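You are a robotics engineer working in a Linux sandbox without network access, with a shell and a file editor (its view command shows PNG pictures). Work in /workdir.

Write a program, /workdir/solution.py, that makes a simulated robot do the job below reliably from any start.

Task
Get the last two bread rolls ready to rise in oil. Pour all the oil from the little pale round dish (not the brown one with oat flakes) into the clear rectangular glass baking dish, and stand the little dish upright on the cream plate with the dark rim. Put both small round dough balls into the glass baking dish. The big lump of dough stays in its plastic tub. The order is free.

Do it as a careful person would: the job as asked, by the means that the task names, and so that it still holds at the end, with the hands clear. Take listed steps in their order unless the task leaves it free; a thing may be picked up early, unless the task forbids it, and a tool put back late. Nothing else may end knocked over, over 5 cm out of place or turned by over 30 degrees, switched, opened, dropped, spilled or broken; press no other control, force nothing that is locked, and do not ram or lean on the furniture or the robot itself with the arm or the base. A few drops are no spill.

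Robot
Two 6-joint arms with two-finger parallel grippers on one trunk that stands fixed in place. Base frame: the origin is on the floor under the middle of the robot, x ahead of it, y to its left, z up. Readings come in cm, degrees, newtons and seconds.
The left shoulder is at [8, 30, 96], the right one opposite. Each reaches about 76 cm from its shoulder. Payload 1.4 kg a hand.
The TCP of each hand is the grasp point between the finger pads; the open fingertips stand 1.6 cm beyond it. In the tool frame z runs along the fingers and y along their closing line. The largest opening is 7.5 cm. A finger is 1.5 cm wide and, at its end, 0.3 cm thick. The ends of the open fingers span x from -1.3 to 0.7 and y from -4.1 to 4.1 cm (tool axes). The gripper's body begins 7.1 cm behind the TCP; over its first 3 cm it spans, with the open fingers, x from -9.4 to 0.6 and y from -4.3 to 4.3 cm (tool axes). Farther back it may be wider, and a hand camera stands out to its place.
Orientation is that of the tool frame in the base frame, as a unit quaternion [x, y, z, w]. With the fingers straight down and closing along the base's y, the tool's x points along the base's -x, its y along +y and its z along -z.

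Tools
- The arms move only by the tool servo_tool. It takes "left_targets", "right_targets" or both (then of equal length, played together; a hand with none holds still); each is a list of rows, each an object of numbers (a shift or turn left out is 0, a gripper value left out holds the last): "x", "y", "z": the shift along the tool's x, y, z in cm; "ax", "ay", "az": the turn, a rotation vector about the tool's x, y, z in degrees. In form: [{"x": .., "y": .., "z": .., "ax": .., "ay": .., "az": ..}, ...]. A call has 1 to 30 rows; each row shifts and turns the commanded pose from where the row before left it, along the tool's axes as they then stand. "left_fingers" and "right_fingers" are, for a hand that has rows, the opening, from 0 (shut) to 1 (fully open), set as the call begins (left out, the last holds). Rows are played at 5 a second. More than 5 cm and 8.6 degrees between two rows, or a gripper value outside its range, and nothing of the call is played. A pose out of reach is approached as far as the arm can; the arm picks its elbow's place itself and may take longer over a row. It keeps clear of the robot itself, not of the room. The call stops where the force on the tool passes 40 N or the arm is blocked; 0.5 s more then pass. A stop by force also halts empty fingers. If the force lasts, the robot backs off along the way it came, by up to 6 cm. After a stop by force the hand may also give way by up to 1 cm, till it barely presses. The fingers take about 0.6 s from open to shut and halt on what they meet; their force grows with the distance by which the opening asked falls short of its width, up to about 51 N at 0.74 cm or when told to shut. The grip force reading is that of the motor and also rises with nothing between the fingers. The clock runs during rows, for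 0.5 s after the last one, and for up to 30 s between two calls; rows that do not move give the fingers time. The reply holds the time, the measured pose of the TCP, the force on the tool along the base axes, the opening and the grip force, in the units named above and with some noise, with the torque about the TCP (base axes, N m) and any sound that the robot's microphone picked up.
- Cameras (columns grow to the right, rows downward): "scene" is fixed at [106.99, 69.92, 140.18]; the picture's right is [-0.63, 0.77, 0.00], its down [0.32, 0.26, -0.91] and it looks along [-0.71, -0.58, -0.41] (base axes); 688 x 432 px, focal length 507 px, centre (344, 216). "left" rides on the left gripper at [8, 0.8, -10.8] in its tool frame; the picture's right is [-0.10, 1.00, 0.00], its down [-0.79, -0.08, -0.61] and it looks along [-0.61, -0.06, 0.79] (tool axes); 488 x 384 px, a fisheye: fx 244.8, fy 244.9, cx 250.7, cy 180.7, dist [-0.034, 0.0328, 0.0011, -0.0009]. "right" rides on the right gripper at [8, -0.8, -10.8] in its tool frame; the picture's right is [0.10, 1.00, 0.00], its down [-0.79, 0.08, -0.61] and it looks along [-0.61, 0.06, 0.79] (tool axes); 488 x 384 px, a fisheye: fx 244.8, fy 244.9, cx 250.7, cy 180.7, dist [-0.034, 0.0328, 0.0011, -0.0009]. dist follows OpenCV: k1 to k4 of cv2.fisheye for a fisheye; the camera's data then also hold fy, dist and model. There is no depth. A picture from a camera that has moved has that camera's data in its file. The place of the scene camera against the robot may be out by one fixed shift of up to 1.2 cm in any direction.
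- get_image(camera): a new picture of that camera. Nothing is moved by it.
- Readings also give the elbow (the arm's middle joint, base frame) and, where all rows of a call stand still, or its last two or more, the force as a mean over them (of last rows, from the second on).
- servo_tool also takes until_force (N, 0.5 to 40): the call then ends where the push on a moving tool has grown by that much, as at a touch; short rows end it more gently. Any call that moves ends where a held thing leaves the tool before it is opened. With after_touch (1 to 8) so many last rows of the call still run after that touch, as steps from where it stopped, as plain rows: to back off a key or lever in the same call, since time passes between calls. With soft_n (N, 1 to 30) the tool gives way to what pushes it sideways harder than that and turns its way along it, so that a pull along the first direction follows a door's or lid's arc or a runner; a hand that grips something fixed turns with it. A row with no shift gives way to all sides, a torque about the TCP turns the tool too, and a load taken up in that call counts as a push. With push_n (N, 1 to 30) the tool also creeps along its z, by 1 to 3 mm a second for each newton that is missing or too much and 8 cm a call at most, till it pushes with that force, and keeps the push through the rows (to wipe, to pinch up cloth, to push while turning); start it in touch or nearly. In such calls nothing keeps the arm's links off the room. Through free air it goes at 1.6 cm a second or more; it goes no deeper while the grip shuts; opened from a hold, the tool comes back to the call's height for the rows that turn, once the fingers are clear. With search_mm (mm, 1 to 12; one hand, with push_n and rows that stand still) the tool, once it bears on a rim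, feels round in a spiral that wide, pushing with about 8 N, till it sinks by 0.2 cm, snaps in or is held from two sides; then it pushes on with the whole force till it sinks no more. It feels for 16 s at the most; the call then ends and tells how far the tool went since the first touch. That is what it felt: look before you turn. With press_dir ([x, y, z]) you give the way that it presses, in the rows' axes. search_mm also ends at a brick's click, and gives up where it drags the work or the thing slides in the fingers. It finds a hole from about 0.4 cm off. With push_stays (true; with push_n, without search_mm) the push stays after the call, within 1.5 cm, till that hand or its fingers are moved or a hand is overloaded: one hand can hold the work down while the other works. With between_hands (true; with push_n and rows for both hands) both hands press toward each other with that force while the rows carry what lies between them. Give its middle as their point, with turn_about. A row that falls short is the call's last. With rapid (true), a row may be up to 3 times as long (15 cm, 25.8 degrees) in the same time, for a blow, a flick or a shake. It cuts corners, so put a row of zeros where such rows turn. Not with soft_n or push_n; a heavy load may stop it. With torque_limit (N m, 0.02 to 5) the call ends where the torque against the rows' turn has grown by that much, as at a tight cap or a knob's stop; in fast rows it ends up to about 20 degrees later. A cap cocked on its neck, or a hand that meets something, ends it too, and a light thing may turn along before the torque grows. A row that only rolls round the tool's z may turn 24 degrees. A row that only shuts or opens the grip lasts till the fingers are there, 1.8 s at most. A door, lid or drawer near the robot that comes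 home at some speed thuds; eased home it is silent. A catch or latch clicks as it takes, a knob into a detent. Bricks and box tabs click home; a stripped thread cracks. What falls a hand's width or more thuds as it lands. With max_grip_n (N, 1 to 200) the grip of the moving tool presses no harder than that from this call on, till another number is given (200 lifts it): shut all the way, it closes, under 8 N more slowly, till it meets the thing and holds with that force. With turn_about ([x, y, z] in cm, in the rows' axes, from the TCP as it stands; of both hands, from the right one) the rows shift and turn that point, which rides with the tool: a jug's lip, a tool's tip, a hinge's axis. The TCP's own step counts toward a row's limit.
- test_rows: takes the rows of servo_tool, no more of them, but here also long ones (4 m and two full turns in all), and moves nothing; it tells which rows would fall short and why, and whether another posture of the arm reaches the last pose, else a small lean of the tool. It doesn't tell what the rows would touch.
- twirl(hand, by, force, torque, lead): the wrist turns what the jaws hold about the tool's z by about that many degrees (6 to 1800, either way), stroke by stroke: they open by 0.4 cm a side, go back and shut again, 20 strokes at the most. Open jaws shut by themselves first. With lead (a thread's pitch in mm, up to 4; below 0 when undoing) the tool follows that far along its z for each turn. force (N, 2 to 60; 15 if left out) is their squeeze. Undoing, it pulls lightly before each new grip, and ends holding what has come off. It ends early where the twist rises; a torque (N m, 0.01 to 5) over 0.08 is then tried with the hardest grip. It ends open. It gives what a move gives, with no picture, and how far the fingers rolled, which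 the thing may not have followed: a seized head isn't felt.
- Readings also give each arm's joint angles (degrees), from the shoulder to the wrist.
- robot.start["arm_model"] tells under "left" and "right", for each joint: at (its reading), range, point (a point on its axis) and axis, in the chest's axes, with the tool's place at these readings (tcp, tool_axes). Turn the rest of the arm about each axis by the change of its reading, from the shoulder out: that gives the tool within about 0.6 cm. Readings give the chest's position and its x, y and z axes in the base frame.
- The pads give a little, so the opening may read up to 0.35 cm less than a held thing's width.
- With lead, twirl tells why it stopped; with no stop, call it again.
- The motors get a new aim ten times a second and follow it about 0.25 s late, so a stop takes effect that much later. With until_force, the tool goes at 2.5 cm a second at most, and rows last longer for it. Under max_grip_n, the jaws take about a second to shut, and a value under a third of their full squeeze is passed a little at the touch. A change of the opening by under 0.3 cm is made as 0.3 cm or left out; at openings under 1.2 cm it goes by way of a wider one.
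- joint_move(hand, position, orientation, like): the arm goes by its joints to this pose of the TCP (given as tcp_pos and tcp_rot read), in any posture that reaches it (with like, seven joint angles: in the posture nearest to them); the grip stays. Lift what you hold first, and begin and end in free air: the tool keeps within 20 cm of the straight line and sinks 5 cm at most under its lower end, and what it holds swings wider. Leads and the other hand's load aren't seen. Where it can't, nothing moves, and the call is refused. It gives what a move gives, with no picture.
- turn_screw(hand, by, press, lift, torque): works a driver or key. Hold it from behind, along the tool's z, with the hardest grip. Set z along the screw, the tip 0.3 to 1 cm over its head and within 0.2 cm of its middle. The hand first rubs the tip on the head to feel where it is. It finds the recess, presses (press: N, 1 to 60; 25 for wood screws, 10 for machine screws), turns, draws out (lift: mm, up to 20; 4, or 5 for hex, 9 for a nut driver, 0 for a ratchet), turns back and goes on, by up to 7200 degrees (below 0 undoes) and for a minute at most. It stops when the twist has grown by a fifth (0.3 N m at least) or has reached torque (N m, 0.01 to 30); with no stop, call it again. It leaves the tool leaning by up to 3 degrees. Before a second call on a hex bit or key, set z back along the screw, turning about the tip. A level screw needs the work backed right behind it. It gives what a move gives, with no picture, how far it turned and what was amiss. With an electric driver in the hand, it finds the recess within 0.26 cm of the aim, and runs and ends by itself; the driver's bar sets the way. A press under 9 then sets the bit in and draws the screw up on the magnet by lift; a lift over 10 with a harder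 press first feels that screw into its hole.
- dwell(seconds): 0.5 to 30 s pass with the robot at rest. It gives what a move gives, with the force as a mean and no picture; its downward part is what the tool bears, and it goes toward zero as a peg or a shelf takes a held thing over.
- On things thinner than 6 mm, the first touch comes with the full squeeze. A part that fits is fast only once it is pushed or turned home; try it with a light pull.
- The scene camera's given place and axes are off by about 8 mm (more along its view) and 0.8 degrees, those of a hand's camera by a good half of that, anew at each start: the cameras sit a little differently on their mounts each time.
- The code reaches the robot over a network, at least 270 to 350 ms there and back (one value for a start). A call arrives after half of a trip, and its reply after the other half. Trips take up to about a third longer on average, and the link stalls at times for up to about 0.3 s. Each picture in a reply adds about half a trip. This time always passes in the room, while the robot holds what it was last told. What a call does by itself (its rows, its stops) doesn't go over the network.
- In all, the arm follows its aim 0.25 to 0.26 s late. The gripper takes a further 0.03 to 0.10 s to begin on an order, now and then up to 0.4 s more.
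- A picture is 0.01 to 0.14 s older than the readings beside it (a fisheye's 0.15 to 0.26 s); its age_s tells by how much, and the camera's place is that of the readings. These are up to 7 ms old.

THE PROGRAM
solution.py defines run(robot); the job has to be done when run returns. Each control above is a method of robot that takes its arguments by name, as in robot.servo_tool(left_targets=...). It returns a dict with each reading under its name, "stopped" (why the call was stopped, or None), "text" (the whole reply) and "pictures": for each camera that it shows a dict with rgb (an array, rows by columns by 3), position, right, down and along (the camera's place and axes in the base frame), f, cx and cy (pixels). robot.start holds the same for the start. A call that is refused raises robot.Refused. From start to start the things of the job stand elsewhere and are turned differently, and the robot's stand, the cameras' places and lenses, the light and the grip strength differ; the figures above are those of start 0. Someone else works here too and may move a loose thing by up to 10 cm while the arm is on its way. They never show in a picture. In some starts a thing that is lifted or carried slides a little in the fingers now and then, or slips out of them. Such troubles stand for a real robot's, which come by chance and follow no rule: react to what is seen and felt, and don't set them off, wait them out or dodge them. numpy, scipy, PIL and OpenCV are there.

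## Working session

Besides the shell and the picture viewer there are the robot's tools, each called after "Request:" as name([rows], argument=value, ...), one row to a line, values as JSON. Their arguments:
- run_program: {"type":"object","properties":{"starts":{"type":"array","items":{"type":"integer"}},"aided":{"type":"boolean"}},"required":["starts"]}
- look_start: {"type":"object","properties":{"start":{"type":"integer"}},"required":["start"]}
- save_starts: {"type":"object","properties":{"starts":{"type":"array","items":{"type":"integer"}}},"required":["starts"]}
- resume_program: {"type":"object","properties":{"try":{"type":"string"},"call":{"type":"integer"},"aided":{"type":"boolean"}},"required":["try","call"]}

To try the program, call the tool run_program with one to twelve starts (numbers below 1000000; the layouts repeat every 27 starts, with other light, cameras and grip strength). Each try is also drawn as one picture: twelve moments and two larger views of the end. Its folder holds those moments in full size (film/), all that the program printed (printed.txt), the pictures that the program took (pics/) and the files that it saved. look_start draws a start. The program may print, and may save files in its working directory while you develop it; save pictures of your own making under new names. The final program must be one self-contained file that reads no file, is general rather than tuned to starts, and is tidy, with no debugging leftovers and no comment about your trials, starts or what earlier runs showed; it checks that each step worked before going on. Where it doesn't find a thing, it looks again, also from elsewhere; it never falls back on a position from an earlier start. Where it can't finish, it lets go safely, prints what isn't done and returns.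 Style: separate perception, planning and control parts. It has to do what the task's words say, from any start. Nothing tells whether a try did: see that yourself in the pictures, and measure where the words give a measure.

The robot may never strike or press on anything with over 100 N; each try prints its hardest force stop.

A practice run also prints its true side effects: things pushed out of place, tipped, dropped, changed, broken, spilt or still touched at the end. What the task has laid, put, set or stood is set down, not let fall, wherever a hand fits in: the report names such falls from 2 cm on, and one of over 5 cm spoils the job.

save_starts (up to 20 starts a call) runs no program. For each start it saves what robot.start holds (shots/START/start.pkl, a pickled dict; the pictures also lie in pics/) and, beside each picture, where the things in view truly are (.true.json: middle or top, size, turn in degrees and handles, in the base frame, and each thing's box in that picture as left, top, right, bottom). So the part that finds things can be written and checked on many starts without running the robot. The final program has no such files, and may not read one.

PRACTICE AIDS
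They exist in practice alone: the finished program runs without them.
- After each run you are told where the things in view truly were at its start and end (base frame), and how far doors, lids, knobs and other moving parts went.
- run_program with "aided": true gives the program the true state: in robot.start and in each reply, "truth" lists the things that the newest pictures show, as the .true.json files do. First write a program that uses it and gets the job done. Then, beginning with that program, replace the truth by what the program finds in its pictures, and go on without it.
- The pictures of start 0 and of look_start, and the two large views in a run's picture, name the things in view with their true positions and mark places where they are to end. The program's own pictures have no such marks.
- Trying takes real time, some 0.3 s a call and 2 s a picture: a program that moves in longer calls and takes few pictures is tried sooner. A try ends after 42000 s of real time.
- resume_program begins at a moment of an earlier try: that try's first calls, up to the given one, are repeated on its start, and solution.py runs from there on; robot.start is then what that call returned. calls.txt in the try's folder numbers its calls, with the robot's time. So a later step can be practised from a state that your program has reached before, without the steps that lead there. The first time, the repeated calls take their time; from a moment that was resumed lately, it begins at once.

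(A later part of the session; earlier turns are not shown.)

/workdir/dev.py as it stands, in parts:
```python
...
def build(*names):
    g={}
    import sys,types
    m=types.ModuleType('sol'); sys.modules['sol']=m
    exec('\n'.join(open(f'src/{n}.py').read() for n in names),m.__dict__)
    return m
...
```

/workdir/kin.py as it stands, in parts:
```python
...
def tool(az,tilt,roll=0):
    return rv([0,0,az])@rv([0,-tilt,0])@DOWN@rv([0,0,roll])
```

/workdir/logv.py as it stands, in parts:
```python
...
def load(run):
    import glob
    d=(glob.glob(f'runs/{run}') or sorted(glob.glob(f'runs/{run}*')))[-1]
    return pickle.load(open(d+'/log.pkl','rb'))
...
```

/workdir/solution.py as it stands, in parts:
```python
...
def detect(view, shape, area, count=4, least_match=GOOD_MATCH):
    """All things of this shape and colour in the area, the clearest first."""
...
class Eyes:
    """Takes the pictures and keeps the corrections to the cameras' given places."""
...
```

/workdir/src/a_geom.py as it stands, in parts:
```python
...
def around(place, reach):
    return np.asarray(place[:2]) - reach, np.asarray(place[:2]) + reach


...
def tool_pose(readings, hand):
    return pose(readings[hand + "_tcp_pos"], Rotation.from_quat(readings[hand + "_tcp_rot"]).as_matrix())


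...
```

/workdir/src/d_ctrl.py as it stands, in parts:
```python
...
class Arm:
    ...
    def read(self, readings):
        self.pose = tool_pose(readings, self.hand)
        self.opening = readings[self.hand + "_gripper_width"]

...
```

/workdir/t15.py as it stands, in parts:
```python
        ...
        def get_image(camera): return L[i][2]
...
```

```bash
cd /workdir && grep -v 'scene' runs/043_start52020/dbg.txt | cut -c1-210 | sed -n 1,125p
```

```text
  left t=5.0 aim [ 28.  46. 112.] lag [ 0.06  0.1  -0.27] [-0.1  0.4  0.2] open 7.49 F [1.8, -1.1, 0.4] 
  right t=9.7 aim [ 28. -46. 112.] lag [ 0.05 -0.04 -0.19] [ 0.3  0.7 -0.5] open 7.49 F [-0.9, 2.3, -3.9] 
  right t=15.5 aim [ 52.18 -16.86 109.  ] lag [ 0.02 -0.22 -0.57] [-0.2  0.6 -0.2] open 7.49 F [2.3, -0.3, 2.0] 
PIC #5 right do_oil.search.look_down_on 
detect plate hand [('0.90*', [72.6, -10.3, 0.0]), ('0.90', [72.6, -10.3, 0.0]), ('0.90', [72.6, -10.3, 0.0]), ('0.90', [72.6, -10.4, 0.0])] [1.88 0.16] [ 72.04 -10.37  90.72]
  right t=20.7 aim [ 41.56 -11.33 109.  ] lag [ 0.43 -0.04 -0.28] [-0.   0.2  0.2] open 7.49 F [6.3, 2.8, 4.1] 
PIC #9 right do_oil.search.look_down_on 
detect oil dish hand [('0.88*', [49.9, -7.4, 0.0]), ('0.88', [50.0, -7.4, 0.0]), ('0.46', [59.7, -15.0, 0.0]), ('0.38c', [65.1, 9.3, 0.0])] [ 0.53 -0.84] [49.8  -7.22 92.71]
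ratings {'l-1/45': 5.2, 'l-1/52': 3.5, 'l+1/45': 4.6, 'l+1/52': 3.3, 'r-1/45': 14.0, 'r-1/52': 13.4, 'r+1/45': 13.5, 'r+1/52': 13.3}
  right t=29.2 aim [ 50.47 -12.74  97.95] lag [0.08 0.04 0.04] [-0.4 -0.3  0.1] open 2.59 F [4.2, 1.7, 2.5] 
PIC #14 right do_oil.pick_bowl.hover_over_bowl 
detect oil dish hand [('0.83*', [50.6, -6.7, 0.0]), ('0.83', [50.6, -6.7, 0.0]), ('0.83', [50.6, -6.7, 0.0])] [ 0.86 -1.59] [50.53 -6.57 92.42]
  right t=34.0 aim [ 50.85 -11.24  94.28] lag [ 0.09 -0.29  0.62] [-0.3 -0.7 -0.3] open 2.59 F [0.2, -0.4, 1.8] 
  right t=35.5 aim [ 50.84 -10.92  93.7 ] lag [ 0.02 -0.32  0.65] [-0.1 -0.6 -0.2] open 2.59 F [0.1, -0.3, 2.0] 
PIC #19 right do_oil.pick_bowl.lower_onto_wall 
bowl in hand 0.72 [ 0.03  0.16 -0.1  -0.46  0.41]
  right t=38.2 aim [50.59 -9.98 90.88] lag [ 0.18 -0.11  0.71] [ 0.5 -0.6  0.2] open 2.59 F [1.1, 0.5, 2.5] 
  right t=39.5 aim [ 50.43 -10.19  90.82] lag [0.44 0.11 0.74] [ 0.7 -1.   0.2] open 2.59 F [2.7, 1.1, 1.0] 
  right t=40.7 aim [ 50.17 -10.41  90.79] lag [0.77 0.33 0.76] [ 1.2 -1.8  0.2] open 2.59 F [3.1, 0.2, 0.9] 
PIC #23 right do_oil.pick_bowl.lower_onto_wall 
bowl in hand 0.63 [-0.02 -0.07  0.06 -1.26  2.58]
  right t=42.8 aim [ 49.91 -10.67  90.72] lag [0.91 0.42 0.81] [ 1.7 -2.4  0.2] open 2.59 F [0.5, 0.1, -0.3] 
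  right t=44.6 aim [ 49.91 -10.67  90.72] lag [1.04 0.58 1.31] [ 2.1 -3.  -0.1] open 1.01 F [0.8, 0.5, 2.1] 
PIC #26 right do_oil.pick_bowl.watch_bowl 
bowl in hand 0.61 [ 0.46  0.07  0.38 -4.09  2.36]
  right t=46.8 aim [ 49.83 -11.01  92.48] lag [ 0.31  0.19 -0.39] [-0.2 -0.2  0.2] open 1.01 F [2.9, 2.1, -2.5] 
  right t=48.5 aim [ 50.56 -10.62  94.17] lag [-0.67 -0.27 -1.64] [-1.7  2.7  0.1] open 1.01 F [1.4, 1.2, -1.9] 
PIC #29 right do_oil.pick_bowl.watch_bowl 
bowl in hand 0.63 [ 0.06  0.06  0.3  -2.32  0.03]
  right t=52.6 aim [ 51.54 -10.15 101.72] lag [-0.34 -0.2  -1.67] [-1.6  2.3  0.1] open 0.97 F [-0.2, 0.5, -3.9] 
PIC #31 right do_oil.pick_bowl.watch_bowl 
bowl in hand 0.67 [ 0.02  0.03  0.34 -2.43 -0.05]
pour [ 57.32  13.26  -4.87  25.13 125.  ] 9.021710680051807
  right t=58.2 aim [ 58.65   5.76 100.08] lag [-0.38 -0.43 -0.47] [-0.8  0.8  0.7] open 0.97 F [-10.9, -9.8, -5.8] 
PIC #34 right do_oil.pour.watch_bowl 
bowl in hand 0.65 [-0.01 -0.04  0.36 -3.47 -0.22]
pour [ 57.49  13.22  -4.99  25.01 125.  ] 9.00578377266329
  right t=61.2 aim [ 58.53   5.72 100.08] lag [-0.35 -0.19 -1.8 ] [-2.3  2.1  0.3] open 0.97 F [5.1, 3.9, -0.2] 
PIC #37 right do_oil.pour.watch_bowl 
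bowl in hand 0.68 [-0.09 -0.01  0.12 -0.15 -0.23]
  right t=75.8 aim [ 54.34  11.74 108.24] lag [-0.05  0.22 -0.19] [ 0.   1.2 -0. ] open 0.90 F [-0.4, -1.6, 2.8] 
  wait open 0.90
PIC #42 right do_oil.pour.watch_bowl 
bowl in hand 0.51 [ 0.01  0.04  0.12  2.06 -5.3 ]
  right t=86.3 aim [ 58.53   5.72 100.08] lag [-0.39 -0.05 -1.5 ] [-1.7  1.5  0.6] open 0.79 F [6.3, 4.5, 0.2] 
PIC #44 right do_oil.stand_bowl_on_plate.watch_bowl 
bowl in hand 0.69 [ 0.14  0.02 -0.35  4.41 -6.51]
  right t=93.0 aim [ 51.12 -10.5   95.23] lag [-0.09  0.01 -0.12] [-0.7  0.6 -0.4] open 0.79 F [2.5, 0.2, 1.3] 
  right t=94.6 aim [ 51.22 -10.52  93.46] lag [-0.14  0.06  0.23] [-0.3  0.5 -0.2] open 0.79 F [-0.4, -0.4, 0.9] 
  right t=96.1 aim [ 51.26 -10.56  92.86] lag [-0.31  0.04  0.13] [ 0.   0.4 -0.3] open 0.79 F [0.8, -0.1, 0.4] 
  right t=97.5 aim [ 51.43 -10.54  92.26] lag [-0.35 -0.01  0.24] [ 0.   0.3 -0.2] open 0.79 F [-3.4, -0.3, 0.2] 
  right t=99.0 aim [ 51.48 -10.5   91.66] lag [-0.08  0.06  0.75] [ 0.4 -0.5  0.1] open 0.79 F [-2.3, 0.2, 1.8] 
  right t=100.4 aim [ 51.2  -10.56  91.06] lag [0.24 0.21 1.31] [ 0.9 -1.5  0.4] open 0.79 F [0.7, -0.7, 4.3] 
  right t=102.1 aim [ 51.2  -10.56  92.37] lag [0.06 0.12 0.05] [ 0.6 -0.7  0.2] open 0.79 F [-5.0, -1.8, -1.6] 
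  right t=103.6 aim [ 51.2  -10.56  92.37] lag [0.   0.08 0.3 ] [ 0.4 -0.3  0.1] open 2.59 F [-3.1, -1.7, 0.2] 
  right t=106.1 aim [ 51.63 -11.49  99.24] lag [-0.06  0.03 -0.81] [-0.   0.8 -0.3] open 2.59 F [-1.4, 0.6, -1.8] 
MISHAP the right hand cannot reach the plate
  right t=111.5 aim [ 28. -46. 112.] lag [-0.01 -0.04 -0.26] [ 0.3  0.1 -0.2] open 2.59 F [2.2, 0.1, -0.1] 
  right t=117.4 aim [ 52.08 -16.5  109.  ] lag [ 0.05 -0.06 -0.41] [-0.1  0.4 -0.1] open 7.49 F [-6.5, -3.1, -6.0] 
PIC #58 right do_oil.search.look_down_on 
detect plate hand [('0.91*', [72.6, -10.3, 0.0]), ('0.91', [72.7, -10.3, 0.0]), ('0.91', [72.6, -10.3, 0.0]), ('0.91', [72.6, -10.3, 0.0])] [1.67 0.38] [ 72.14 -10.42  90.62]
  right t=122.5 aim [ 42.68 -10.78 109.  ] lag [ 0.21 -0.11 -0.49] [-0.1  0.3 -0.1] open 7.49 F [-6.0, -3.2, -6.0] 
PIC #62 right do_oil.search.look_down_on 
detect oil dish hand [('0.83*', [49.9, -7.6, 0.0]), ('0.83', [49.9, -7.6, 0.0]), ('0.46', [59.9, -15.2, 0.0]), ('0.46', [60.0, -15.2, 0.0])] [-0.84 -1.91] [50.16 -7.06 92.54]
ratings {'l-1/45': -inf, 'l-1/52': -inf, 'l+1/45': -inf, 'l+1/52': -inf, 'r-1/45': 5.5, 'r-1/52': 4.6, 'r+1/45': 5.4, 'r+1/52': 4.5}
  right t=129.5 aim [ 50.45 -12.86  97.95] lag [0.06 0.04 0.1 ] [-0.2  0.1  0.1] open 2.59 F [2.7, 0.6, 2.0] 
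PIC #67 right do_oil.pick_bowl.hover_over_bowl 
detect oil dish hand [('0.81*', [50.9, -6.7, 0.0]), ('0.81', [50.9, -6.7, 0.0]), ('0.81', [50.9, -6.7, 0.0])] [ 1.12 -2.68] [50.78 -6.48 92.46]
  right t=134.3 aim [ 51.13 -11.2   94.17] lag [ 0.06 -0.18  0.6 ] [-0.2 -0.7 -0.1] open 2.59 F [-1.4, -1.7, 1.6] 
  right t=135.5 aim [ 51.12 -10.97  93.68] lag [ 0.04 -0.29  0.44] [-0.2 -0.7 -0.1] open 2.59 F [-4.2, -2.4, 1.0] 
PIC #72 right do_oil.pick_bowl.lower_onto_wall 
bowl in hand 0.68 [ 0.05  0.23 -0.05 -1.59  0.27]
  right t=138.2 aim [50.83 -9.81 91.03] lag [ 0.11 -0.11  0.63] [ 0.3 -0.5  0.4] open 2.59 F [-0.1, -0.4, 1.1] 
  right t=139.4 aim [ 50.75 -10.    90.84] lag [0.24 0.03 0.69] [ 0.6 -0.8  0.5] open 2.59 F [-0.3, 0.6, 3.7] 
PIC #75 right do_oil.pick_bowl.lower_onto_wall 
bowl in hand 0.57 [-0.1  -0.04  0.27 -2.8   3.05]
  right t=141.9 aim [ 50.75 -10.    90.84] lag [0.58 0.19 0.98] [ 1.2 -1.7  0.2] open 0.97 F [2.1, -1.3, 2.0] 
PIC #77 right do_oil.pick_bowl.watch_bowl 
bowl in hand 0.58 [ 0.56  0.06 -0.32 -0.88  0.81]
  right t=144.3 aim [ 51.04 -10.12  92.64] lag [-0.11 -0.03 -0.62] [ 0.1  0.3 -0.2] open 0.97 F [-4.8, -2.1, -2.3] 
  right t=145.9 aim [51.72 -9.91 94.23] lag [-0.52 -0.13 -1.48] [-0.9  1.9 -0. ] open 0.94 F [1.4, 1.3, -2.1] 
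PIC #80 right do_oil.pick_bowl.watch_bowl 
bowl in hand 0.72 [ 0.01  0.04  0.16 -1.25 -0.17]
  right t=149.9 aim [ 52.13  -9.8  101.39] lag [-0.27 -0.1  -1.57] [-1.1  1.8  0.1] open 0.94 F [0.5, 1.0, -1.9] 
PIC #82 right do_oil.pick_bowl.watch_bowl 
bowl in hand 0.74 [ 0.11  0.05  0.33 -2.7  -1.67]
PIC #83 right do_oil.stand_bowl_on_plate.watch_bowl 
bowl in hand 0.75 [-0.02  0.01  0.05 -0.03  0.24]
  right t=155.2 aim [ 69.16 -14.61 100.42] lag [-0.41  0.13 -0.3 ] [-0.4  0.9  0.9] open 0.94 F [-11.3, -2.9, -4.0] 
  right t=158.3 aim [ 69.16 -14.61  96.12] lag [-0.45  0.04 -1.06] [-0.5  1.3  0.5] open 0.94 F [-0.9, 0.3, -1.0] 
PIC #88 right _run_code.do_oil.stand_bowl_on_plate 
detect plate hand [('0.62*', [72.8, -10.1, 0.0]), ('0.62', [72.8, -10.1, 0.0]), ('0.62', [72.8, -10.1, 0.0])] [ 1.19 -0.36] [ 72.74 -10.04  91.22]
bowl in hand 0.68 [-0.14  0.08  0.55 -2.33  2.98]
  right t=162.0 aim [ 70.47 -13.44 100.47] lag [-0.4  -0.29 -1.82] [-1.   2.4  0.5] open 0.94 F [-4.9, -2.9, -3.4] 
  right t=165.0 aim [ 70.47 -13.44  96.17] lag [-0.33 -0.3  -0.32] [-0.5  1.   0.2] open 0.94 F [-10.6, -2.6, -1.6] 
PIC #93 right _run_code.do_oil.stand_bowl_on_plate 
detect plate hand [('0.68*', [72.7, -9.8, 0.0]), ('0.68', [72.7, -9.8, 0.0]), ('0.68', [72.7, -9.8, 0.0])] [ 1.18 -0.43] [72.66 -9.8  91.23]
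bowl in hand 0.71 [ 0.01  0.04  0.02  0.23 -0.02]
  right t=168.8 aim [ 70.67 -12.86  93.6 ] lag [-0.46 -0.39 -1.09] [-0.4  1.8  0.4] open 0.94 F [4.7, 1.1, -0.2] 
  right t=170.2 aim [ 70.79 -12.78  93.  ] lag [-0.18 -0.23 -0.47] [-0.2  0.9  0.3] open 0.94 F [9.5, 2.5, 0.6] 
  right t=171.6 aim [ 70.52 -12.93  92.4 ] lag [ 0.19 -0.03  0.03] [ 0.1 -0.8  0.1] open 0.94 F [-6.8, -2.1, -0.9] 
  right t=173.1 aim [ 70.14 -13.13  91.8 ] lag [ 0.47 -0.06  0.59] [ 0.6 -1.8 -0.1] open 0.94 F [-4.1, -0.8, -1.1] 
  right t=174.6 aim [ 69.87 -13.11  91.2 ] lag [0.44 0.06 1.24] [ 0.8 -2.1 -0.2] open 0.94 F [-1.9, 0.1, 0.0] 
  right t=176.2 aim [ 69.87 -13.11  92.44] lag [-0.22 -0.28 -0.01] [-0.   0.3 -0.3] open 0.94 F [-15.3, -4.7, -2.8] 
  right t=178.1 aim [ 69.87 -13.11  92.44] lag [-0.24 -0.29  0.03] [-0.   0.3 -0.3] open 2.63 F [0.0, -0.3, -0.4] 
  right t=180.7 aim [ 69.7  -13.99  99.34] lag [ 0.05  0.2  -0.5 ] [0.2 0.1 0.1] open 2.63 F [11.9, 3.4, 1.5] 
  right t=184.6 aim [ 51.96 -16.11 109.  ] lag [ 0.39 -0.14 -0.55] [ 0.1  0.4 -0.6] open 7.49 F [-4.1, -1.0, -4.4] 
PIC #104 right do_oil.check_bowl.look_down_on 
detect plate hand [('0.92*', [72.6, -10.3, 0.0]), ('0.92', [72.6, -10.3, 0.0]), ('0.92', [72.6, -10.3, 0.0]), ('0.92', [72.7, -10.4, 0.0])] [1.47 0.08] [ 72.21 -10.37  90.65]
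detect oil dish hand [('0.69*', [72.2, -10.6, 0.0]), ('0.69', [72.2, -10.6, 0.0]), ('0.69', [72.2, -10.6, 0.0]), ('0.40', [65.5, -12.2, 0.0])] [ 1.06 -1.42] [ 71.94 -10.17  91.82]
oil tint 0.6933367
  right t=190.7 aim [ 28. -46. 112.] lag [-0.03 -0.02 -0.22] [ 0.2  0.1 -0.2] open 7.49 F [-1.6, 2.2, -3.2] 
  left t=198.1 aim [ 50.03  34.88 109.  ] lag [-0.1   0.09  0.38] [-0.1 -0.5 -0.1] open 7.49 F [-6.1, 0.4, -3.3] 
PIC #110 left do_balls.search.look_down_on 
detect dough ball hand [('0.88*', [58.0, 36.2, 0.0]), ('0.88', [58.0, 36.2, 0.0]), ('0.69*', [70.6, 35.7, 0.0]), ('0.69', [70.9, 35.7, 0.0])] [ 0.   -0.01] [58.01 36.2  91.7 ]
ball pick [ 0. 30.  0.] room 4.7 lift -0.1 margin 45.1 sight 10.0
  left t=202.4 aim [ 58.19  36.22 100.09] lag [-0.18 -0.12  0.18] [-0.1 -0.3 -0.1] open 6.80 F [3.0, -0.1, 3.1] 
PIC #113 left do_balls.pick_ball.hover_over_ball 
detect dough ball hand [('0.81*', [58.0, 36.4, 0.0]), ('0.81', [57.9, 36.4, 0.0]), ('0.81', [57.9, 36.4, 0.0])] [-0.    0.04] [57.95 36.39 91.63]
  left t=205.9 aim [58.31 36.53 95.78] lag [-0.08 -0.27 -0.63] [-0.4  0.8 -0.1] open 6.80 F [7.5, 0.2, 2.3] 
  left t=207.2 aim [58.2  36.68 96.59] lag [ 0.05 -0.32 -0.87] [-0.4  1.1 -0.1] open 6.80 F [10.6, -0.1, 2.5] 
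PIC #117 left pick_ball.lower_round_ball.spot_ball 
detect dough ball hand [('0.80*', [57.8, 36.3, 0.0]), ('0.80', [57.7, 36.3, 0.0]), ('0.80', [57.7, 36.3, 0.0])] [-0.    0.14] [57.8  36.29 91.72]
  left t=210.2 aim [57.93 36.63 93.53] lag [ 0.08 -0.28 -0.54] [-0.4  1.1 -0.1] open 6.80 F [7.7, 0.9, 0.9] 
  left t=211.7 aim [57.9  36.59 92.93] lag [ 0.06 -0.18 -0.58] [-0.4  1.2  0.1] open 6.80 F [6.3, 0.5, 0.4] 
```

```bash
cd /workdir && for d in runs/0*; do r=${d:5:3}; if [ "$r" != "$last" ]; then echo "$r $(ls -d runs/${r}_* | wc -l) $(grep -h '^DOUGH_FORCE' $d/solution.py | head -1) $(grep -l 'slipped\|left the tool' runs/${r}_*/printed.txt 2>/dev/null | sed 's/.*start//; s/\/.*//' | tr '\n' ' ')"; fi; last=$r; done; cat exp_grip2.py | head -50; python -c "
import json
for f in ('042_start52022/pics/150_left','042_start52023/pics/138_left','042_start52022/pics/139_left','042_start52023/pics/128_left'): print(f,json.load(open('runs/'+f+'.json'))['position'])
for t in json.load(open('shots/1/pics/000_scene.true.json')): print(t) if 'dough' in t['name'] else 0
"; awk '/ball pick/{n++} n>=1' runs/036_start41020/dbg.txt | grep 'ball pick\|wait open\|left the\|MISHAP' | head -20 | cut -c1-200; grep 'detect glass' runs/043_start52020/dbg.txt -n | cut -c1-80 | awk '{print $1,$6,$7,$8}' | tr '\n' ' '
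```

```text
003 1  
004 1  
005 1  
006 1  
007 8  
008 1  
009 1  
010 1  
011 1  22 
012 2 DOUGH_FORCE, DOUGH_NARROWEST = 1.0, 3.3 0 
013 4 DOUGH_FORCE, DOUGH_NARROWEST = 1.0, 3.4 17 
014 6 DOUGH_FORCE, DOUGH_NARROWEST = 1.0, 3.4 11 17 3 5 
015 6 DOUGH_FORCE, DOUGH_NARROWEST = 1.0, 3.0 44 
016 1  44 
017 1  44 
018 12 DOUGH_FORCE, DOUGH_NARROWEST = 1.0, 3.0 61 63 77 
019 3  
020 6  25 31 61 
021 1  
022 1  
023 10  
024 6  61 
025 1  
026 8 DOUGH_FORCE, DOUGH_NARROWEST = 1.0, 3.0 
027 12 DOUGH_FORCE, DOUGH_NARROWEST = 1.0, 3.0 250313 
028 1  
029 1  
030 1  
031 1  
032 1  
033 1  
034 10 DOUGH_FORCE, DOUGH_NARROWEST = 1.0, 3.0 
035 3 DOUGH_FORCE, DOUGH_NARROWEST = 1.0, 3.0 
036 12 DOUGH_FORCE, DOUGH_NARROWEST = 1.0, 3.0 41014 41016 41020 
037 1  
038 1  
039 10 DOUGH_FORCE, DOUGH_NARROWEST = 1.0, 2.4 41012 41013 41015 41017 41018 41021 
040 8 DOUGH_FORCE, DOUGH_NARROWEST = 1.0, 2.4 41015 41017 41019 41022 688880 
041 12 DOUGH_FORCE, DOUGH_NARROWEST = 1.0, 2.4 
042 12 DOUGH_FORCE, DOUGH_NARROWEST = 1.0, 2.4 52022 52023 
043 3 DOUGH_FORCE, DOUGH_NARROWEST = 1.0, 2.4 


np.set_printoptions(precision=2, suppress=True, linewidth=200)
def run(robot):
    import io, contextlib
    A=Arm(robot,'left'); out=[]
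    def say(n):
        r=A.reply; out.append('%s t%.1f w%.2f F%.1f z%.1f %s'%(n,r['time_s'],r['left_gripper_width'],r['left_grasp_force'],r['left_tcp_pos'][2],r['stopped'] or ''))
    def look():
        o=robot.get_image(camera='left'); p=A.pose[:3,3]; R=A.pose[:3,:3]
        t=min([t for t in o['truth'] if t['name']=='dough ball'],key=lambda t:np.linalg.norm(t['centre']-p))
        out.append('   ball in tool %s top %.1f'%((t['centre']-p)@R,t['top_z']-t['centre'][2]))
    with contextlib.redirect_stdout(io.StringIO()):
        P=A.pose; say('start'); look()
        A.grip(STOP,1,max_grip_n=FORCE); say('grip')
        A.grip(None,3); say('grip')
        up=reachable_near(A.kinematics,shifted(P,8*UP),12)
        A.move(up,speed=8); say('lift'); look()
        A.move(shifted(up,[-4,-12,0])); say('carry'); look()
        A.move(up); say('carry')
        A.read(robot.dwell(seconds=5)); say('wait'); look()
        A.move(shifted(P,0.3*UP),speed=8); A.grip(6.5,1); A.move(up); say('left'); look()
    print('\n'.join(out))
042_start52022/pics/150_left [44.89, 38.44, 105.37]
042_start52023/pics/138_left [44.11, 36.54, 106.95]
042_start52022/pics/139_left [47.91, 43.15, 95.51]
042_start52023/pics/128_left [47.95, 43.91, 96.74]
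ball pick [ 0. 20.  0.] room 3.4 lift -0.0 margin 41.8
  wait open 3.74
  left t=151.4 aim [48.06 35.66 93.93] lag [-0.08 -0.03 -0.13] [-0.1  0.4 -0. ] open 3.04 F [-0.6, -0.8, -0.9] stopped in row 7 (left hand): the held thing left the tool; the commanded pose is now the
MISHAP stopped in row 7 (left hand): the held thing left the tool; the commanded pose is now the measured one
  wait open 2.96
MISHAP the dough ball has slipped out
ball pick [ 0. 25.  0.] room 4.9 lift -0.0 margin 27.0
  wait open 4.42
  wait open 4.05
MISHAP no dough ball was found
MISHAP no dough ball was found
MISHAP no dough ball was found
24:detect [61.8, 12.9, 1.1]), 35:detect [62.4, 13.3, 0.6])] 36:detect [62.5, 13.3, 0.7]), 60:detect [62.3, 13.3, 0.7])] 61:detect [62.3, 13.3, 0.7]), 69:detect [62.5, 13.4, 1.4])] 70:detect [62.5, 13.3, 1.4]), 78:detect [62.5, 13.5, 3.3])] 79:detect [62.5, 13.5, 3.3]), 90:detect [62.5, 13.3, 1.4])] 91:detect [62.5, 13.3, 1.4]), 122:detect [61.7, 12.7, 1.5])] 123:detect [61.7, 12.7, 1.6]), 136:detect [62.3, 13.2, 0.8])] 137:detect [62.3, 13.2, 0.8]), 161:detect [62.3, 13.2, 0.8])] 162:detect [62.3, 13.2, 0.8]), 167:detect [62.3, 13.1, 0.8])] 168:detect [62.3, 13.1, 0.8]), 176:detect [62.5, 13.2, 1.1])] 177:detect [62.5, 13.2, 1.0]), 182:detect [62.3, 13.1, 0.8])] 183:detect [62.3, 13.1, 0.8]), 191:detect [62.4, 13.2, 1.0])] 192:detect [62.4, 13.2, 0.9]), 210:detect [62.4, 13.2, 1.0])] 211:detect [62.4, 13.2, 0.9]), 228:detect [62.3, 13.1, 2.3])] 229:detect [62.3, 13.1, 2.3]), 254:detect [62.4, 13.2, 2.2])] 255:detect [62.4, 13.2, 2.3]), 265:detect [62.4, 13.2, 2.3])] 266:detect [62.4, 13.2, 2.3]), 283:detect [62.3, 13.1, 2.4])] 284:detect [62.3, 13.1, 2.4]), 305:detect [62.5, 13.2, 1.4])] 306:detect [62.5, 13.2, 1.4]), 315:detect [62.5, 13.2, 1.3])] 316:detect [62.6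, 13.2, 1.2]), Traceback (most recent call last):
  File "<string>", line 4, in <module>
    for t in json.load(open('shots/1/pics/000_scene.true.json')): print(t) if 'dough' in t['name'] else 0
                                                                                         ~^^^^^^^^
TypeError: string indices must be integers, not 'str'
```

```bash
cd /workdir && cat > exp8.py <<'E'


np.set_printoptions(precision=2, suppress=True, linewidth=200)
def note(*a): pass
def run(robot):
    out=[]; r=robot.start; P=tool_pose(r,'left'); R=P[:3,:3]
    def say(n,r): out.append('%s t%.1f w%.2f F%.1f z%.1f %s'%(n,r['time_s'],r['left_gripper_width'],r['left_grasp_force'],r['left_tcp_pos'][2],(r['stopped'] or '')[:60])); return r['stopped']
    def look():
        o=robot.get_image(camera='left'); T=tool_pose(o,'left'); p=T[:3,3]
        t=min([t for t in o['truth'] if t['name']=='dough ball'],key=lambda t:np.linalg.norm(t['centre']-p))
        out.append('   ball in tool %s at %s %s'%((t['centre']-p)@T[:3,:3],t['centre'],t.get('size')))
    def rows(*shifts): return [dict(zip('xyz',map(float,np.array(s,float)@R))) for s in shifts]
    def go(n,*shifts,**k): return say(n,robot.servo_tool(left_targets=rows(*shifts),**k))
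    Z=(0,0,0); look()
    go('grip',Z,Z,Z,left_fingers=STOP/7.5,max_grip_n=FORCE); say('wait',robot.dwell(seconds=1.0)); look()
    go('lift',*[(0,0,0.4)]*5); say('wait',robot.dwell(seconds=1.0)); look()
    go('lift',*[(0,0,0.6)]*5); say('wait',robot.dwell(seconds=5.0)); look()
    for a in (1,2,3,4.8):
        if go('shake %s'%a,*[(0,0,a),(0,0,-a)]*4): break
        look()
    else:
        for a in (8,12):
            if go('shake %s'%a,*[(0,0,a),Z,(0,0,-a),Z]*3,rapid=True): break
            look()
        else:
            go('down',*[(0,0,-0.9)]*5); go('open',Z,Z,left_fingers=0.9); go('up',*[(0,0,2)]*3); look()
    print('\n'.join(out))
E
cat > mk8.sh <<'E'
cd /workdir; (cat src/a_geom.py; echo "FORCE, STOP = $1, $2"; cat exp8.py) > solution.py
E
bash mk8.sh 1.0 2.4; grep -n "" runs/043_start52023/calls.txt | sed -n 112,118p
```

```text
112:112 213.9 s servo_tool
113:113 215.6 s servo_tool
114:114 215.9 s get_image
115:115 219.8 s servo_tool
116:116 221.7 s dwell
117:117 224.0 s servo_tool
118:118 225.8 s dwell
```

Request:
resume_program(try="043_start52023", call=114, aided=true)

```text
start 52023: the program crashed; ended at 217 s after 1 calls; force stops 0; side effects: none; picture: runs/044_start52023/film.png
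truly, at the start (base frame, cm): oil dish middle [42.4, -2.8, 91.5], turned 10.0 degrees; glass baking dish middle [56.0, 25.0, 92.7], turned 0.0 degrees; side plate middle [62.0, 0.0, 90.9], turned -90.0 degrees; dough ball middle [60.9, 46.1, 91.5]; glass dish top [56.0, 25.0, 90.5], turned 0.0 degrees; dough ball middle [48.0, 45.9, 91.5]; right bench cupboard drawer middle [60.0, -25.0, 77.9], slid to 0.0 (shut 0.0, open 47.5)
truly, at the end (base frame, cm): oil dish middle [61.9, 0.3, 91.9], turned 34.0 degrees; glass baking dish middle [56.0, 25.0, 92.7], turned 0.0 degrees; side plate middle [62.0, 0.0, 90.9], turned -90.0 degrees; dough ball middle [60.9, 46.1, 91.5]; dough ball middle [60.2, 25.1, 92.1]; middle bench cupboard drawer middle [60.0, 35.0, 77.9], slid to 0.0 (shut 0.0, open 47.5); terry towel middle [88.1, 31.2, 90.3], its own corners [[77.1, 63.8, 90.7], [73.5, 4.0, 90.5], [100.4, -0.3, 90.6], [104.1, 59.4, 90.3]], 100% lying open; plastic dough tub middle [91.8, 48.3, 96.3], turned 163.0 degrees; kitchen scale tare button middle [66.7, 83.6, 91.9], slid to -0.0 (shut 0.0, open 0.2)
truly, parts that move: right bench cupboard drawer slides from 0 (shut) to 475 (open) mm: 0 at the start, 0 to 0 on the way, 0 at the end; middle bench cupboard drawer slides from 0 (shut) to 475 (open) mm: 0 at the start, 0 to 0 on the way, 0 at the end; kitchen scale tare button slides from 0 (shut) to 2 (open) mm: -0 at the start, -0 to -0 on the way, -0 at the end
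Traceback (most recent call last):
  File "solution.py", line 140, in run
    Z=(0,0,0); look()
               ~~~~^^
  File "solution.py", line 135, in look
    o=robot.get_image(camera='left'); T=tool_pose(o,'left'); p=T[:3,3]
                                        ~~~~~~~~~^^^^^^^^^^
  File "solution.py", line 73, in tool_pose
    return pose(readings[hand + "_tcp_pos"], Rotation.from_quat(readings[hand + "_tcp_rot"]).as_matrix())
                ~~~~~~~~^^^^^^^^^^^^^^^^^^^
KeyError: 'left_tcp_pos'
```

```bash
cd /workdir && python - <<'E'
s=open('exp8.py').read()
s=s.replace("T=tool_pose(o,'left');","T=tool_pose(last[0],'left');").replace("def say(n,r): ","last=[r]\n    def say(n,r): last[0]=r; ")
open('exp8.py','w').write(s)
E
bash mk8.sh 1.0 2.4
```

```text
(no output)
```

Request:
resume_program(try="043_start52023", call=114, aided=true)

```text
start 52023: the program ran to its end; ended at 256 s after 26 calls; force stops 0; side effects: none; picture: runs/045_start52023/film.png
truly, at the start (base frame, cm): oil dish middle [42.4, -2.8, 91.5], turned 10.0 degrees; glass baking dish middle [56.0, 25.0, 92.7], turned 0.0 degrees; side plate middle [62.0, 0.0, 90.9], turned -90.0 degrees; dough ball middle [60.9, 46.1, 91.5]; glass dish top [56.0, 25.0, 90.5], turned 0.0 degrees; dough ball middle [48.0, 45.9, 91.5]; right bench cupboard drawer middle [60.0, -25.0, 77.9], slid to 0.0 (shut 0.0, open 47.5)
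truly, at the end (base frame, cm): oil dish middle [61.9, 0.3, 91.9], turned 34.0 degrees; glass baking dish middle [56.0, 25.0, 92.7], turned 0.0 degrees; side plate middle [62.0, 0.0, 90.9], turned -90.0 degrees; dough ball middle [60.6, 46.2, 91.6]; dough ball middle [60.2, 25.1, 92.1]; middle bench cupboard drawer middle [60.0, 35.0, 77.9], slid to 0.0 (shut 0.0, open 47.5); plastic dough tub middle [91.8, 48.3, 96.3], turned 163.0 degrees; terry towel middle [88.1, 31.2, 90.3], its own corners [[77.1, 63.8, 90.7], [73.5, 4.0, 90.5], [100.4, -0.3, 90.6], [104.1, 59.4, 90.3]], 100% lying open; kitchen scale tare button middle [66.7, 83.6, 91.9], slid to -0.0 (shut 0.0, open 0.2)
truly, parts that move: right bench cupboard drawer slides from 0 (shut) to 475 (open) mm: 0 at the start, 0 to 0 on the way, 0 at the end; middle bench cupboard drawer slides from 0 (shut) to 475 (open) mm: 0 at the start, 0 to 0 on the way, 0 at the end; kitchen scale tare button slides from 0 (shut) to 2 (open) mm: -0 at the start, -0 to -0 on the way, -0 at the end
   ball in tool [ 0.34 -0.7   0.96] at [60.9, 46.1, 91.5] None
grip t220.0 w4.22 F1.2 z92.5 
wait t221.8 w4.22 F0.7 z92.5 
   ball in tool [ 0.37 -0.49  0.88] at [60.8, 46.3, 91.6] None
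lift t224.2 w4.22 F0.6 z94.1 
wait t226.0 w4.22 F0.9 z94.2 
   ball in tool [ 0.5  -0.48  1.08] at [60.6, 46.2, 93.0] None
lift t228.3 w4.22 F0.3 z97.2 
wait t234.2 w4.22 F0.7 z97.2 
   ball in tool [ 0.58 -0.48  1.13] at [60.6, 46.2, 96.0] None
shake 1 t237.3 w4.22 F0.7 z97.3 
   ball in tool [ 0.71 -0.46  1.18] at [60.6, 46.2, 95.9] None
shake 2 t240.4 w3.70 F0.9 z96.0 
   ball in tool [ 0.64 -0.43  1.16] at [60.5, 46.2, 94.7] None
shake 3 t243.3 w3.70 F1.0 z96.0 
   ball in tool [ 0.68 -0.4   1.19] at [60.4, 46.2, 94.6] None
shake 4.8 t246.3 w3.70 F0.8 z96.0 
   ball in tool [ 0.71 -0.33  1.22] at [60.4, 46.2, 94.6] None
shake 8 t248.1 w3.70 F0.7 z103.7 
   ball in tool [ 3.11 -0.46  2.4 ] at [59.9, 46.0, 99.9] None
shake 12 t249.7 w3.70 F0.4 z103.5 
   ball in tool [ 0.96 -0.4   1.09] at [60.2, 46.1, 102.0] None
down t252.0 w3.70 F0.7 z98.1 
open t253.5 w6.77 F0.1 z97.8 
up t255.1 w6.77 F0.0 z103.3 
   ball in tool [ 7.56 -0.38  9.  ] at [60.6, 46.2, 91.6] None
```

Request:
resume_program(try="042_start52022", call=120, aided=true)

```text
start 52022: the program ran to its end; ended at 255 s after 11 calls; force stops 0; side effects: none; picture: runs/046_start52022/film.png
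truly, at the start (base frame, cm): oil dish middle [39.9, -13.9, 91.5], turned -61.0 degrees; glass baking dish middle [53.4, 21.9, 92.7], turned -175.0 degrees; side plate middle [62.0, -5.0, 90.9], turned -90.0 degrees; dough ball middle [60.9, 41.1, 91.5]; glass dish top [53.4, 21.9, 90.5], turned -175.0 degrees; dough ball middle [48.0, 40.9, 91.5]; right bench cupboard drawer middle [60.0, -30.0, 77.9], slid to 0.0 (shut 0.0, open 47.5)
truly, at the end (base frame, cm): oil dish middle [63.0, -5.3, 91.9], turned -30.0 degrees; glass baking dish middle [53.4, 21.9, 92.7], turned -175.0 degrees; side plate middle [62.0, -5.0, 90.9], turned -90.0 degrees; dough ball middle [58.9, 40.3, 91.7]; glass dish top [53.4, 21.9, 90.5], turned -175.0 degrees; dough ball middle [58.5, 22.2, 92.1]; middle bench cupboard drawer middle [60.0, 30.0, 77.9], slid to 0.0 (shut 0.0, open 47.5); plastic dough tub middle [91.8, 43.3, 96.3], turned 163.0 degrees; terry towel middle [88.1, 26.2, 90.3], its own corners [[77.1, 58.8, 90.7], [73.5, -1.0, 90.5], [100.4, -5.3, 90.6], [104.1, 54.4, 90.3]], 100% lying open; kitchen scale tare button middle [66.7, 78.6, 91.9], slid to -0.0 (shut 0.0, open 0.2)
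truly, parts that move: right bench cupboard drawer slides from 0 (shut) to 475 (open) mm: 0 at the start, 0 to 0 on the way, 0 at the end; middle bench cupboard drawer slides from 0 (shut) to 475 (open) mm: 0 at the start, 0 to 0 on the way, 0 at the end; kitchen scale tare button slides from 0 (shut) to 2 (open) mm: -0 at the start, -0 to -0 on the way, -0 at the end
   ball in tool [ 1.5  -0.8   1.34] at [60.9, 41.1, 91.5] None
grip t239.2 w4.34 F1.4 z93.6 
wait t241.0 w3.95 F1.6 z93.5 
   ball in tool [ 1.64 -0.62  1.12] at [60.8, 41.2, 91.6] None
lift t243.3 w3.95 F0.7 z95.0 
wait t245.1 w3.95 F0.9 z95.0 
   ball in tool [ 1.95 -0.67  1.28] at [60.6, 41.1, 92.7] None
lift t247.3 w3.56 F0.3 z98.2 
wait t253.1 w2.24 F0.1 z98.1 
   ball in tool [ 6.12 -1.66  2.98] at [58.9, 40.3, 91.7] None
shake 1 t254.7 w2.24 F0.0 z98.1 stopped in row 1 (left hand): the held thing left the tool;
```

Request:
resume_program(try="042_start52023", call=111, aided=true)

```text
start 52023: the program ran to its end; ended at 234 s after 11 calls; force stops 0; side effects: none; picture: runs/047_start52023/film.png
truly, at the start (base frame, cm): oil dish middle [42.4, -2.8, 91.5], turned 10.0 degrees; glass baking dish middle [56.0, 25.0, 92.7], turned 0.0 degrees; side plate middle [62.0, 0.0, 90.9], turned -90.0 degrees; dough ball middle [60.9, 46.1, 91.5]; glass dish top [56.0, 25.0, 90.5], turned 0.0 degrees; dough ball middle [48.0, 45.9, 91.5]; right bench cupboard drawer middle [60.0, -25.0, 77.9], slid to 0.0 (shut 0.0, open 47.5)
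truly, at the end (base frame, cm): oil dish middle [62.2, 0.1, 91.9], turned 29.0 degrees; glass baking dish middle [56.0, 25.0, 92.7], turned 0.0 degrees; side plate middle [62.0, 0.0, 90.9], turned -90.0 degrees; dough ball middle [62.8, 46.4, 91.6]; dough ball middle [60.4, 25.2, 92.1]; middle bench cupboard drawer middle [60.0, 35.0, 77.9], slid to 0.0 (shut 0.0, open 47.5); plastic dough tub middle [91.8, 48.3, 96.3], turned 163.0 degrees; terry towel middle [88.1, 31.2, 90.3], its own corners [[77.1, 63.8, 90.7], [73.5, 4.0, 90.5], [100.4, -0.3, 90.6], [104.1, 59.4, 90.3]], 100% lying open; kitchen scale tare button middle [66.7, 83.6, 91.9], slid to -0.0 (shut 0.0, open 0.2)
truly, parts that move: right bench cupboard drawer slides from 0 (shut) to 475 (open) mm: 0 at the start, 0 to 0 on the way, 0 at the end; middle bench cupboard drawer slides from 0 (shut) to 475 (open) mm: 0 at the start, 0 to 0 on the way, 0 at the end; kitchen scale tare button slides from 0 (shut) to 2 (open) mm: -0 at the start, -0 to -0 on the way, -0 at the end
   ball in tool [ 1.41 -0.65  1.63] at [60.9, 46.1, 91.5] None
grip t216.9 w4.32 F0.3 z93.8 
wait t218.8 w3.93 F1.0 z93.8 
   ball in tool [ 1.58 -0.47  1.65] at [60.8, 46.2, 91.5] None
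lift t221.1 w3.56 F1.0 z95.2 
wait t222.9 w3.17 F1.3 z95.3 
   ball in tool [ 1.88 -0.47  2.3 ] at [60.7, 46.2, 92.3] None
lift t225.8 w2.77 F1.0 z98.5 
wait t231.7 w2.38 F0.0 z98.5 
   ball in tool [ 2.9  -0.81  6.59] at [62.8, 46.4, 91.6] None
shake 1 t233.4 w2.38 F0.1 z99.0 stopped in row 1 (left hand): the held thing left the tool;
```

```bash
cd /workdir && cat > exp9.py <<'E'


np.set_printoptions(precision=2, suppress=True, linewidth=200)
def run(robot):
    r=robot.start; R=tool_pose(r,'left')[:3,:3]; print('start',r['left_tcp_pos'],r['left_wrist_force'],r['left_joint angles'])
    for i,s in enumerate([-0.6]*7+[0.6]*4):
        r=robot.servo_tool(left_targets=[dict(zip('xyz',map(float,np.array([0,0,s/2])@R)))]*2)
        print(s,r['left_tcp_pos'],r['left_wrist_force'],r['left_moment'],r['left_gripper_width'])
        if i==6: o=robot.get_image(camera='left')
E
cat src/a_geom.py exp9.py > solution.py; sed -n 98,112p runs/042_start52023/calls.txt | tr '\n' ';'; echo
cat > t27.py <<'E'
from dev import *
import json
from PIL import Image
S=build('a_geom','b0_view','b1_find','c_plan'); S.note=lambda *a:None
def pic(d,n):
    p=json.load(open(f'runs/{d}/pics/{n}.json')); p['rgb']=np.array(Image.open(f'runs/{d}/pics/{n}.png').convert('RGB')); return p
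for d,e,ns in (('042_start52022','043_start52022',('130_left','133_left','139_left')),('042_start52023','043_start52023',('116_left','120_left','128_left'))):
    st=pickle.load(open(f'runs/{e}/log.pkl','rb'))[0][2]
    class R: start=st
    E=S.Eyes(R)
    for n in ns:
        class Q:
            @staticmethod
            def get_image(camera): return {'pictures':{'left':pic(d,n)}}
        E.robot=Q; v=E.look('left'); t=v.tool[:3,3]
        f=S.detect(v,S.BALL,S.around(t,4),3,0.37)
        print(d,n,'tcp',t,'tilt %.0f'%np.degrees(np.arccos(-v.tool[2,2])),[('%.2f'%s.match,s.frame[:3,3],s.frame[:3,3]-t,np.linalg.svd(s.frame[:3,:3])[1]) for s in f])
E
python t27.py
```

```text
98 194.5 s get_image;99 197.6 s servo_tool;100 197.9 s get_image;101 198.7 s get_image;102 201.2 s servo_tool;103 202.7 s servo_tool;104 203.0 s get_image;105 205.5 s servo_tool;106 207.0 s servo_tool;107 208.4 s servo_tool;108 209.9 s servo_tool;109 211.3 s servo_tool;110 213.0 s servo_tool;111 213.4 s get_image;112 216.8 s servo_tool;
042_start52022 130_left tcp [62.87 42.93 99.29] tilt 44 [('0.72', array([60.93, 42.41, 92.66]), array([-1.94, -0.52, -6.63]), array([1.15, 1.01, 1.01]))]
042_start52022 133_left tcp [61.48 42.51 96.43] tilt 44 [('0.59', array([60.79, 41.98, 92.47]), array([-0.69, -0.54, -3.95]), array([1.05, 1.05, 0.95]))]
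042_start52022 139_left tcp [61.01 41.94 93.45] tilt 45 [('0.60', array([60.08, 41.78, 92.49]), array([-0.93, -0.15, -0.96]), array([1.06, 1.01, 1.01]))]
042_start52023 116_left tcp [ 61.69  46.23 100.49] tilt 40 [('0.77', array([60.68, 46.58, 92.48]), array([-1.01,  0.35, -8.  ]), array([1.16, 1.01, 1.01]))]
042_start52023 120_left tcp [60.99 46.66 96.09] tilt 39 [('0.79', array([60.33, 46.59, 92.43]), array([-0.66, -0.07, -3.66]), array([1.07, 1.  , 1.  ]))]
042_start52023 128_left tcp [60.74 46.74 93.72] tilt 40 [('0.65', array([60.27, 46.54, 92.19]), array([-0.47, -0.21, -1.53]), array([1.05, 1.01, 1.01]))]
```

Request:
resume_program(try="042_start52023", call=111)

```text
start 52023: the program ran to its end; ended at 228 s after 12 calls; force stops 0; side effects: none; picture: runs/048_start52023/film.png
truly, at the start (base frame, cm): oil dish middle [42.4, -2.8, 91.5], turned 10.0 degrees; glass baking dish middle [56.0, 25.0, 92.7], turned 0.0 degrees; side plate middle [62.0, 0.0, 90.9], turned -90.0 degrees; dough ball middle [60.9, 46.1, 91.5]; glass dish top [56.0, 25.0, 90.5], turned 0.0 degrees; dough ball middle [48.0, 45.9, 91.5]; right bench cupboard drawer middle [60.0, -25.0, 77.9], slid to 0.0 (shut 0.0, open 47.5)
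truly, at the end (base frame, cm): oil dish middle [62.2, 0.1, 91.9], turned 29.0 degrees; glass baking dish middle [56.0, 25.0, 92.7], turned 0.0 degrees; side plate middle [62.0, 0.0, 90.9], turned -90.0 degrees; dough ball middle [60.9, 46.1, 91.5]; dough ball middle [60.4, 25.2, 92.1]; middle bench cupboard drawer middle [60.0, 35.0, 77.9], slid to 0.0 (shut 0.0, open 47.5); terry towel middle [88.1, 31.2, 90.3], its own corners [[77.1, 63.8, 90.7], [73.5, 4.0, 90.5], [100.4, -0.3, 90.6], [104.1, 59.4, 90.3]], 100% lying open; plastic dough tub middle [91.8, 48.3, 96.3], turned 163.0 degrees; kitchen scale tare button middle [66.7, 83.6, 91.9], slid to -0.0 (shut 0.0, open 0.2)
truly, parts that move: right bench cupboard drawer slides from 0 (shut) to 475 (open) mm: 0 at the start, 0 to 0 on the way, 0 at the end; middle bench cupboard drawer slides from 0 (shut) to 475 (open) mm: 0 at the start, 0 to 0 on the way, 0 at the end; kitchen scale tare button slides from 0 (shut) to 2 (open) mm: -0 at the start, -0 to -0 on the way, -0 at the end
start [60.76, 46.73, 93.68] [-6.7, -2.2, -1.4] [-17.1, 42.7, 0.0, 62.4, 34.8, 89.4, -0.5]
-0.6 [60.89, 46.78, 93.6] [1.4, -0.6, 3.3] [-0.03, 0.04, -0.02] 6.8
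-0.6 [60.84, 46.76, 92.91] [1.2, -0.2, 2.0] [-0.03, 0.05, -0.01] 6.8
-0.6 [60.92, 46.75, 92.48] [0.4, 0.1, 1.0] [0.01, 0.04, -0.08] 6.8
-0.6 [60.92, 46.83, 92.22] [2.4, 0.7, 4.7] [0.09, 0.1, 0.01] 6.8
-0.6 [60.98, 46.73, 92.14] [1.5, -0.2, 5.6] [0.09, 0.12, 0.11] 6.8
-0.6 [60.94, 46.84, 92.12] [4.8, 1.5, 8.5] [0.19, 0.25, 0.18] 6.8
-0.6 [60.95, 46.85, 92.04] [2.8, -0.1, 10.2] [0.22, 0.28, 0.22] 6.8
0.6 [60.92, 46.83, 92.08] [-1.5, -1.0, 6.0] [0.18, 0.19, 0.18] 6.8
0.6 [60.91, 46.86, 92.11] [-6.9, -2.8, 3.0] [0.18, 0.03, 0.14] 6.8
0.6 [60.83, 46.76, 92.25] [-4.3, -2.4, -0.4] [0.06, 0.01, 0.01] 6.8
0.6 [60.76, 46.74, 92.44] [-7.4, -2.9, -1.6] [0.08, -0.05, 0.08] 6.8
```

```bash
cd /workdir && python - <<'E'
s=open('exp8.py').read()
s=s.replace("    Z=(0,0,0); look()\n","""    Z=(0,0,0); look()
    go('up',*[(0,0,0.8)]*2); go('shift',*[(SHIFT/2,0,0)]*2); go('down',*[(0,0,-0.8)]*4); go('ease',*[(0,0,0.8)]*2); look()
""").replace("for a in (1,2,3,4.8):","for a in (2,4.8):").replace("for a in (8,12):","for a in (10,):").replace("'%s t%.1f w%.2f F%.1f z%.1f %s'%(n,r['time_s'],r['left_gripper_width'],r['left_grasp_force'],","'%s x%.1f w%.2f z%.1f %s'%(n,r['left_tcp_pos'][0],r['left_gripper_width'],")
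s=s.replace("print('\\n'.join(out))","print('; '.join(out))").replace("'   ball in tool %s at %s %s'%((t['centre']-p)@T[:3,:3],t['centre'],t.get('size'))","'ball %s'%((t['centre']-p)@T[:3,:3])")
open('exp8.py','w').write(s)
E
cat > mk8.sh <<'E'
cd /workdir; (cat src/a_geom.py; echo "FORCE, STOP, SHIFT = $1, $2, $3"; cat exp8.py) > solution.py
E
bash mk8.sh 1.0 2.4 -1.3
```

```text
(no output)
```

Request:
resume_program(try="043_start52023", call=114, aided=true)

```text
start 52023: the program ran to its end; ended at 254 s after 25 calls; force stops 0; side effects: none; picture: runs/049_start52023/film.png
truly, at the start (base frame, cm): oil dish middle [42.4, -2.8, 91.5], turned 10.0 degrees; glass baking dish middle [56.0, 25.0, 92.7], turned 0.0 degrees; side plate middle [62.0, 0.0, 90.9], turned -90.0 degrees; dough ball middle [60.9, 46.1, 91.5]; glass dish top [56.0, 25.0, 90.5], turned 0.0 degrees; dough ball middle [48.0, 45.9, 91.5]; right bench cupboard drawer middle [60.0, -25.0, 77.9], slid to 0.0 (shut 0.0, open 47.5)
truly, at the end (base frame, cm): oil dish middle [61.9, 0.3, 91.9], turned 34.0 degrees; glass baking dish middle [56.0, 25.0, 92.7], turned 0.0 degrees; side plate middle [62.0, 0.0, 90.9], turned -90.0 degrees; dough ball middle [59.4, 46.3, 91.7]; dough ball middle [60.2, 25.1, 92.1]; middle bench cupboard drawer middle [60.0, 35.0, 77.9], slid to 0.0 (shut 0.0, open 47.5); plastic dough tub middle [91.8, 48.3, 96.3], turned 163.0 degrees; terry towel middle [88.1, 31.2, 90.3], its own corners [[77.1, 63.8, 90.7], [73.5, 4.0, 90.5], [100.4, -0.3, 90.6], [104.1, 59.4, 90.3]], 100% lying open; kitchen scale tare button middle [66.7, 83.6, 91.9], slid to -0.0 (shut 0.0, open 0.2)
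truly, parts that move: right bench cupboard drawer slides from 0 (shut) to 475 (open) mm: 0 at the start, 0 to 0 on the way, 0 at the end; middle bench cupboard drawer slides from 0 (shut) to 475 (open) mm: 0 at the start, 0 to 0 on the way, 0 at the end; kitchen scale tare button slides from 0 (shut) to 2 (open) mm: -0 at the start, -0 to -0 on the way, -0 at the end
ball [ 0.34 -0.7   0.96]; up x60.3 w6.80 z93.8 ; shift x59.1 w6.80 z92.8 ; down x59.0 w6.80 z92.2 ; ease x58.9 w6.80 z92.5 ; ball [-0.72 -1.02  1.88]; grip x59.1 w4.46 z92.7 ; wait x59.1 w4.06 z92.6 ; ball [-0.64 -0.47  1.86]; lift x58.9 w4.06 z93.9 ; wait x58.9 w3.66 z93.9 ; ball [-0.44 -0.4   2.33]; lift x58.8 w3.66 z97.1 ; wait x58.9 w3.27 z97.2 ; ball [-0.31 -0.46  2.55]; shake 2 x59.0 w3.27 z96.8 ; ball [-0.13 -0.34  2.69]; shake 4.8 x58.7 w3.27 z96.3 ; ball [-0.1  -0.43  2.72]; shake 10 x58.9 w3.27 z104.7 ; ball [ 0.28 -0.34  2.58]; down x58.9 w3.27 z99.6 ; open x58.9 w6.77 z99.4 ; up x59.0 w6.77 z105.8 ; ball [ 8.91 -0.43 10.92]
```

```bash
cd /workdir && bash mk8.sh 1.0 2.4 1.3
```

```text
(no output)
```

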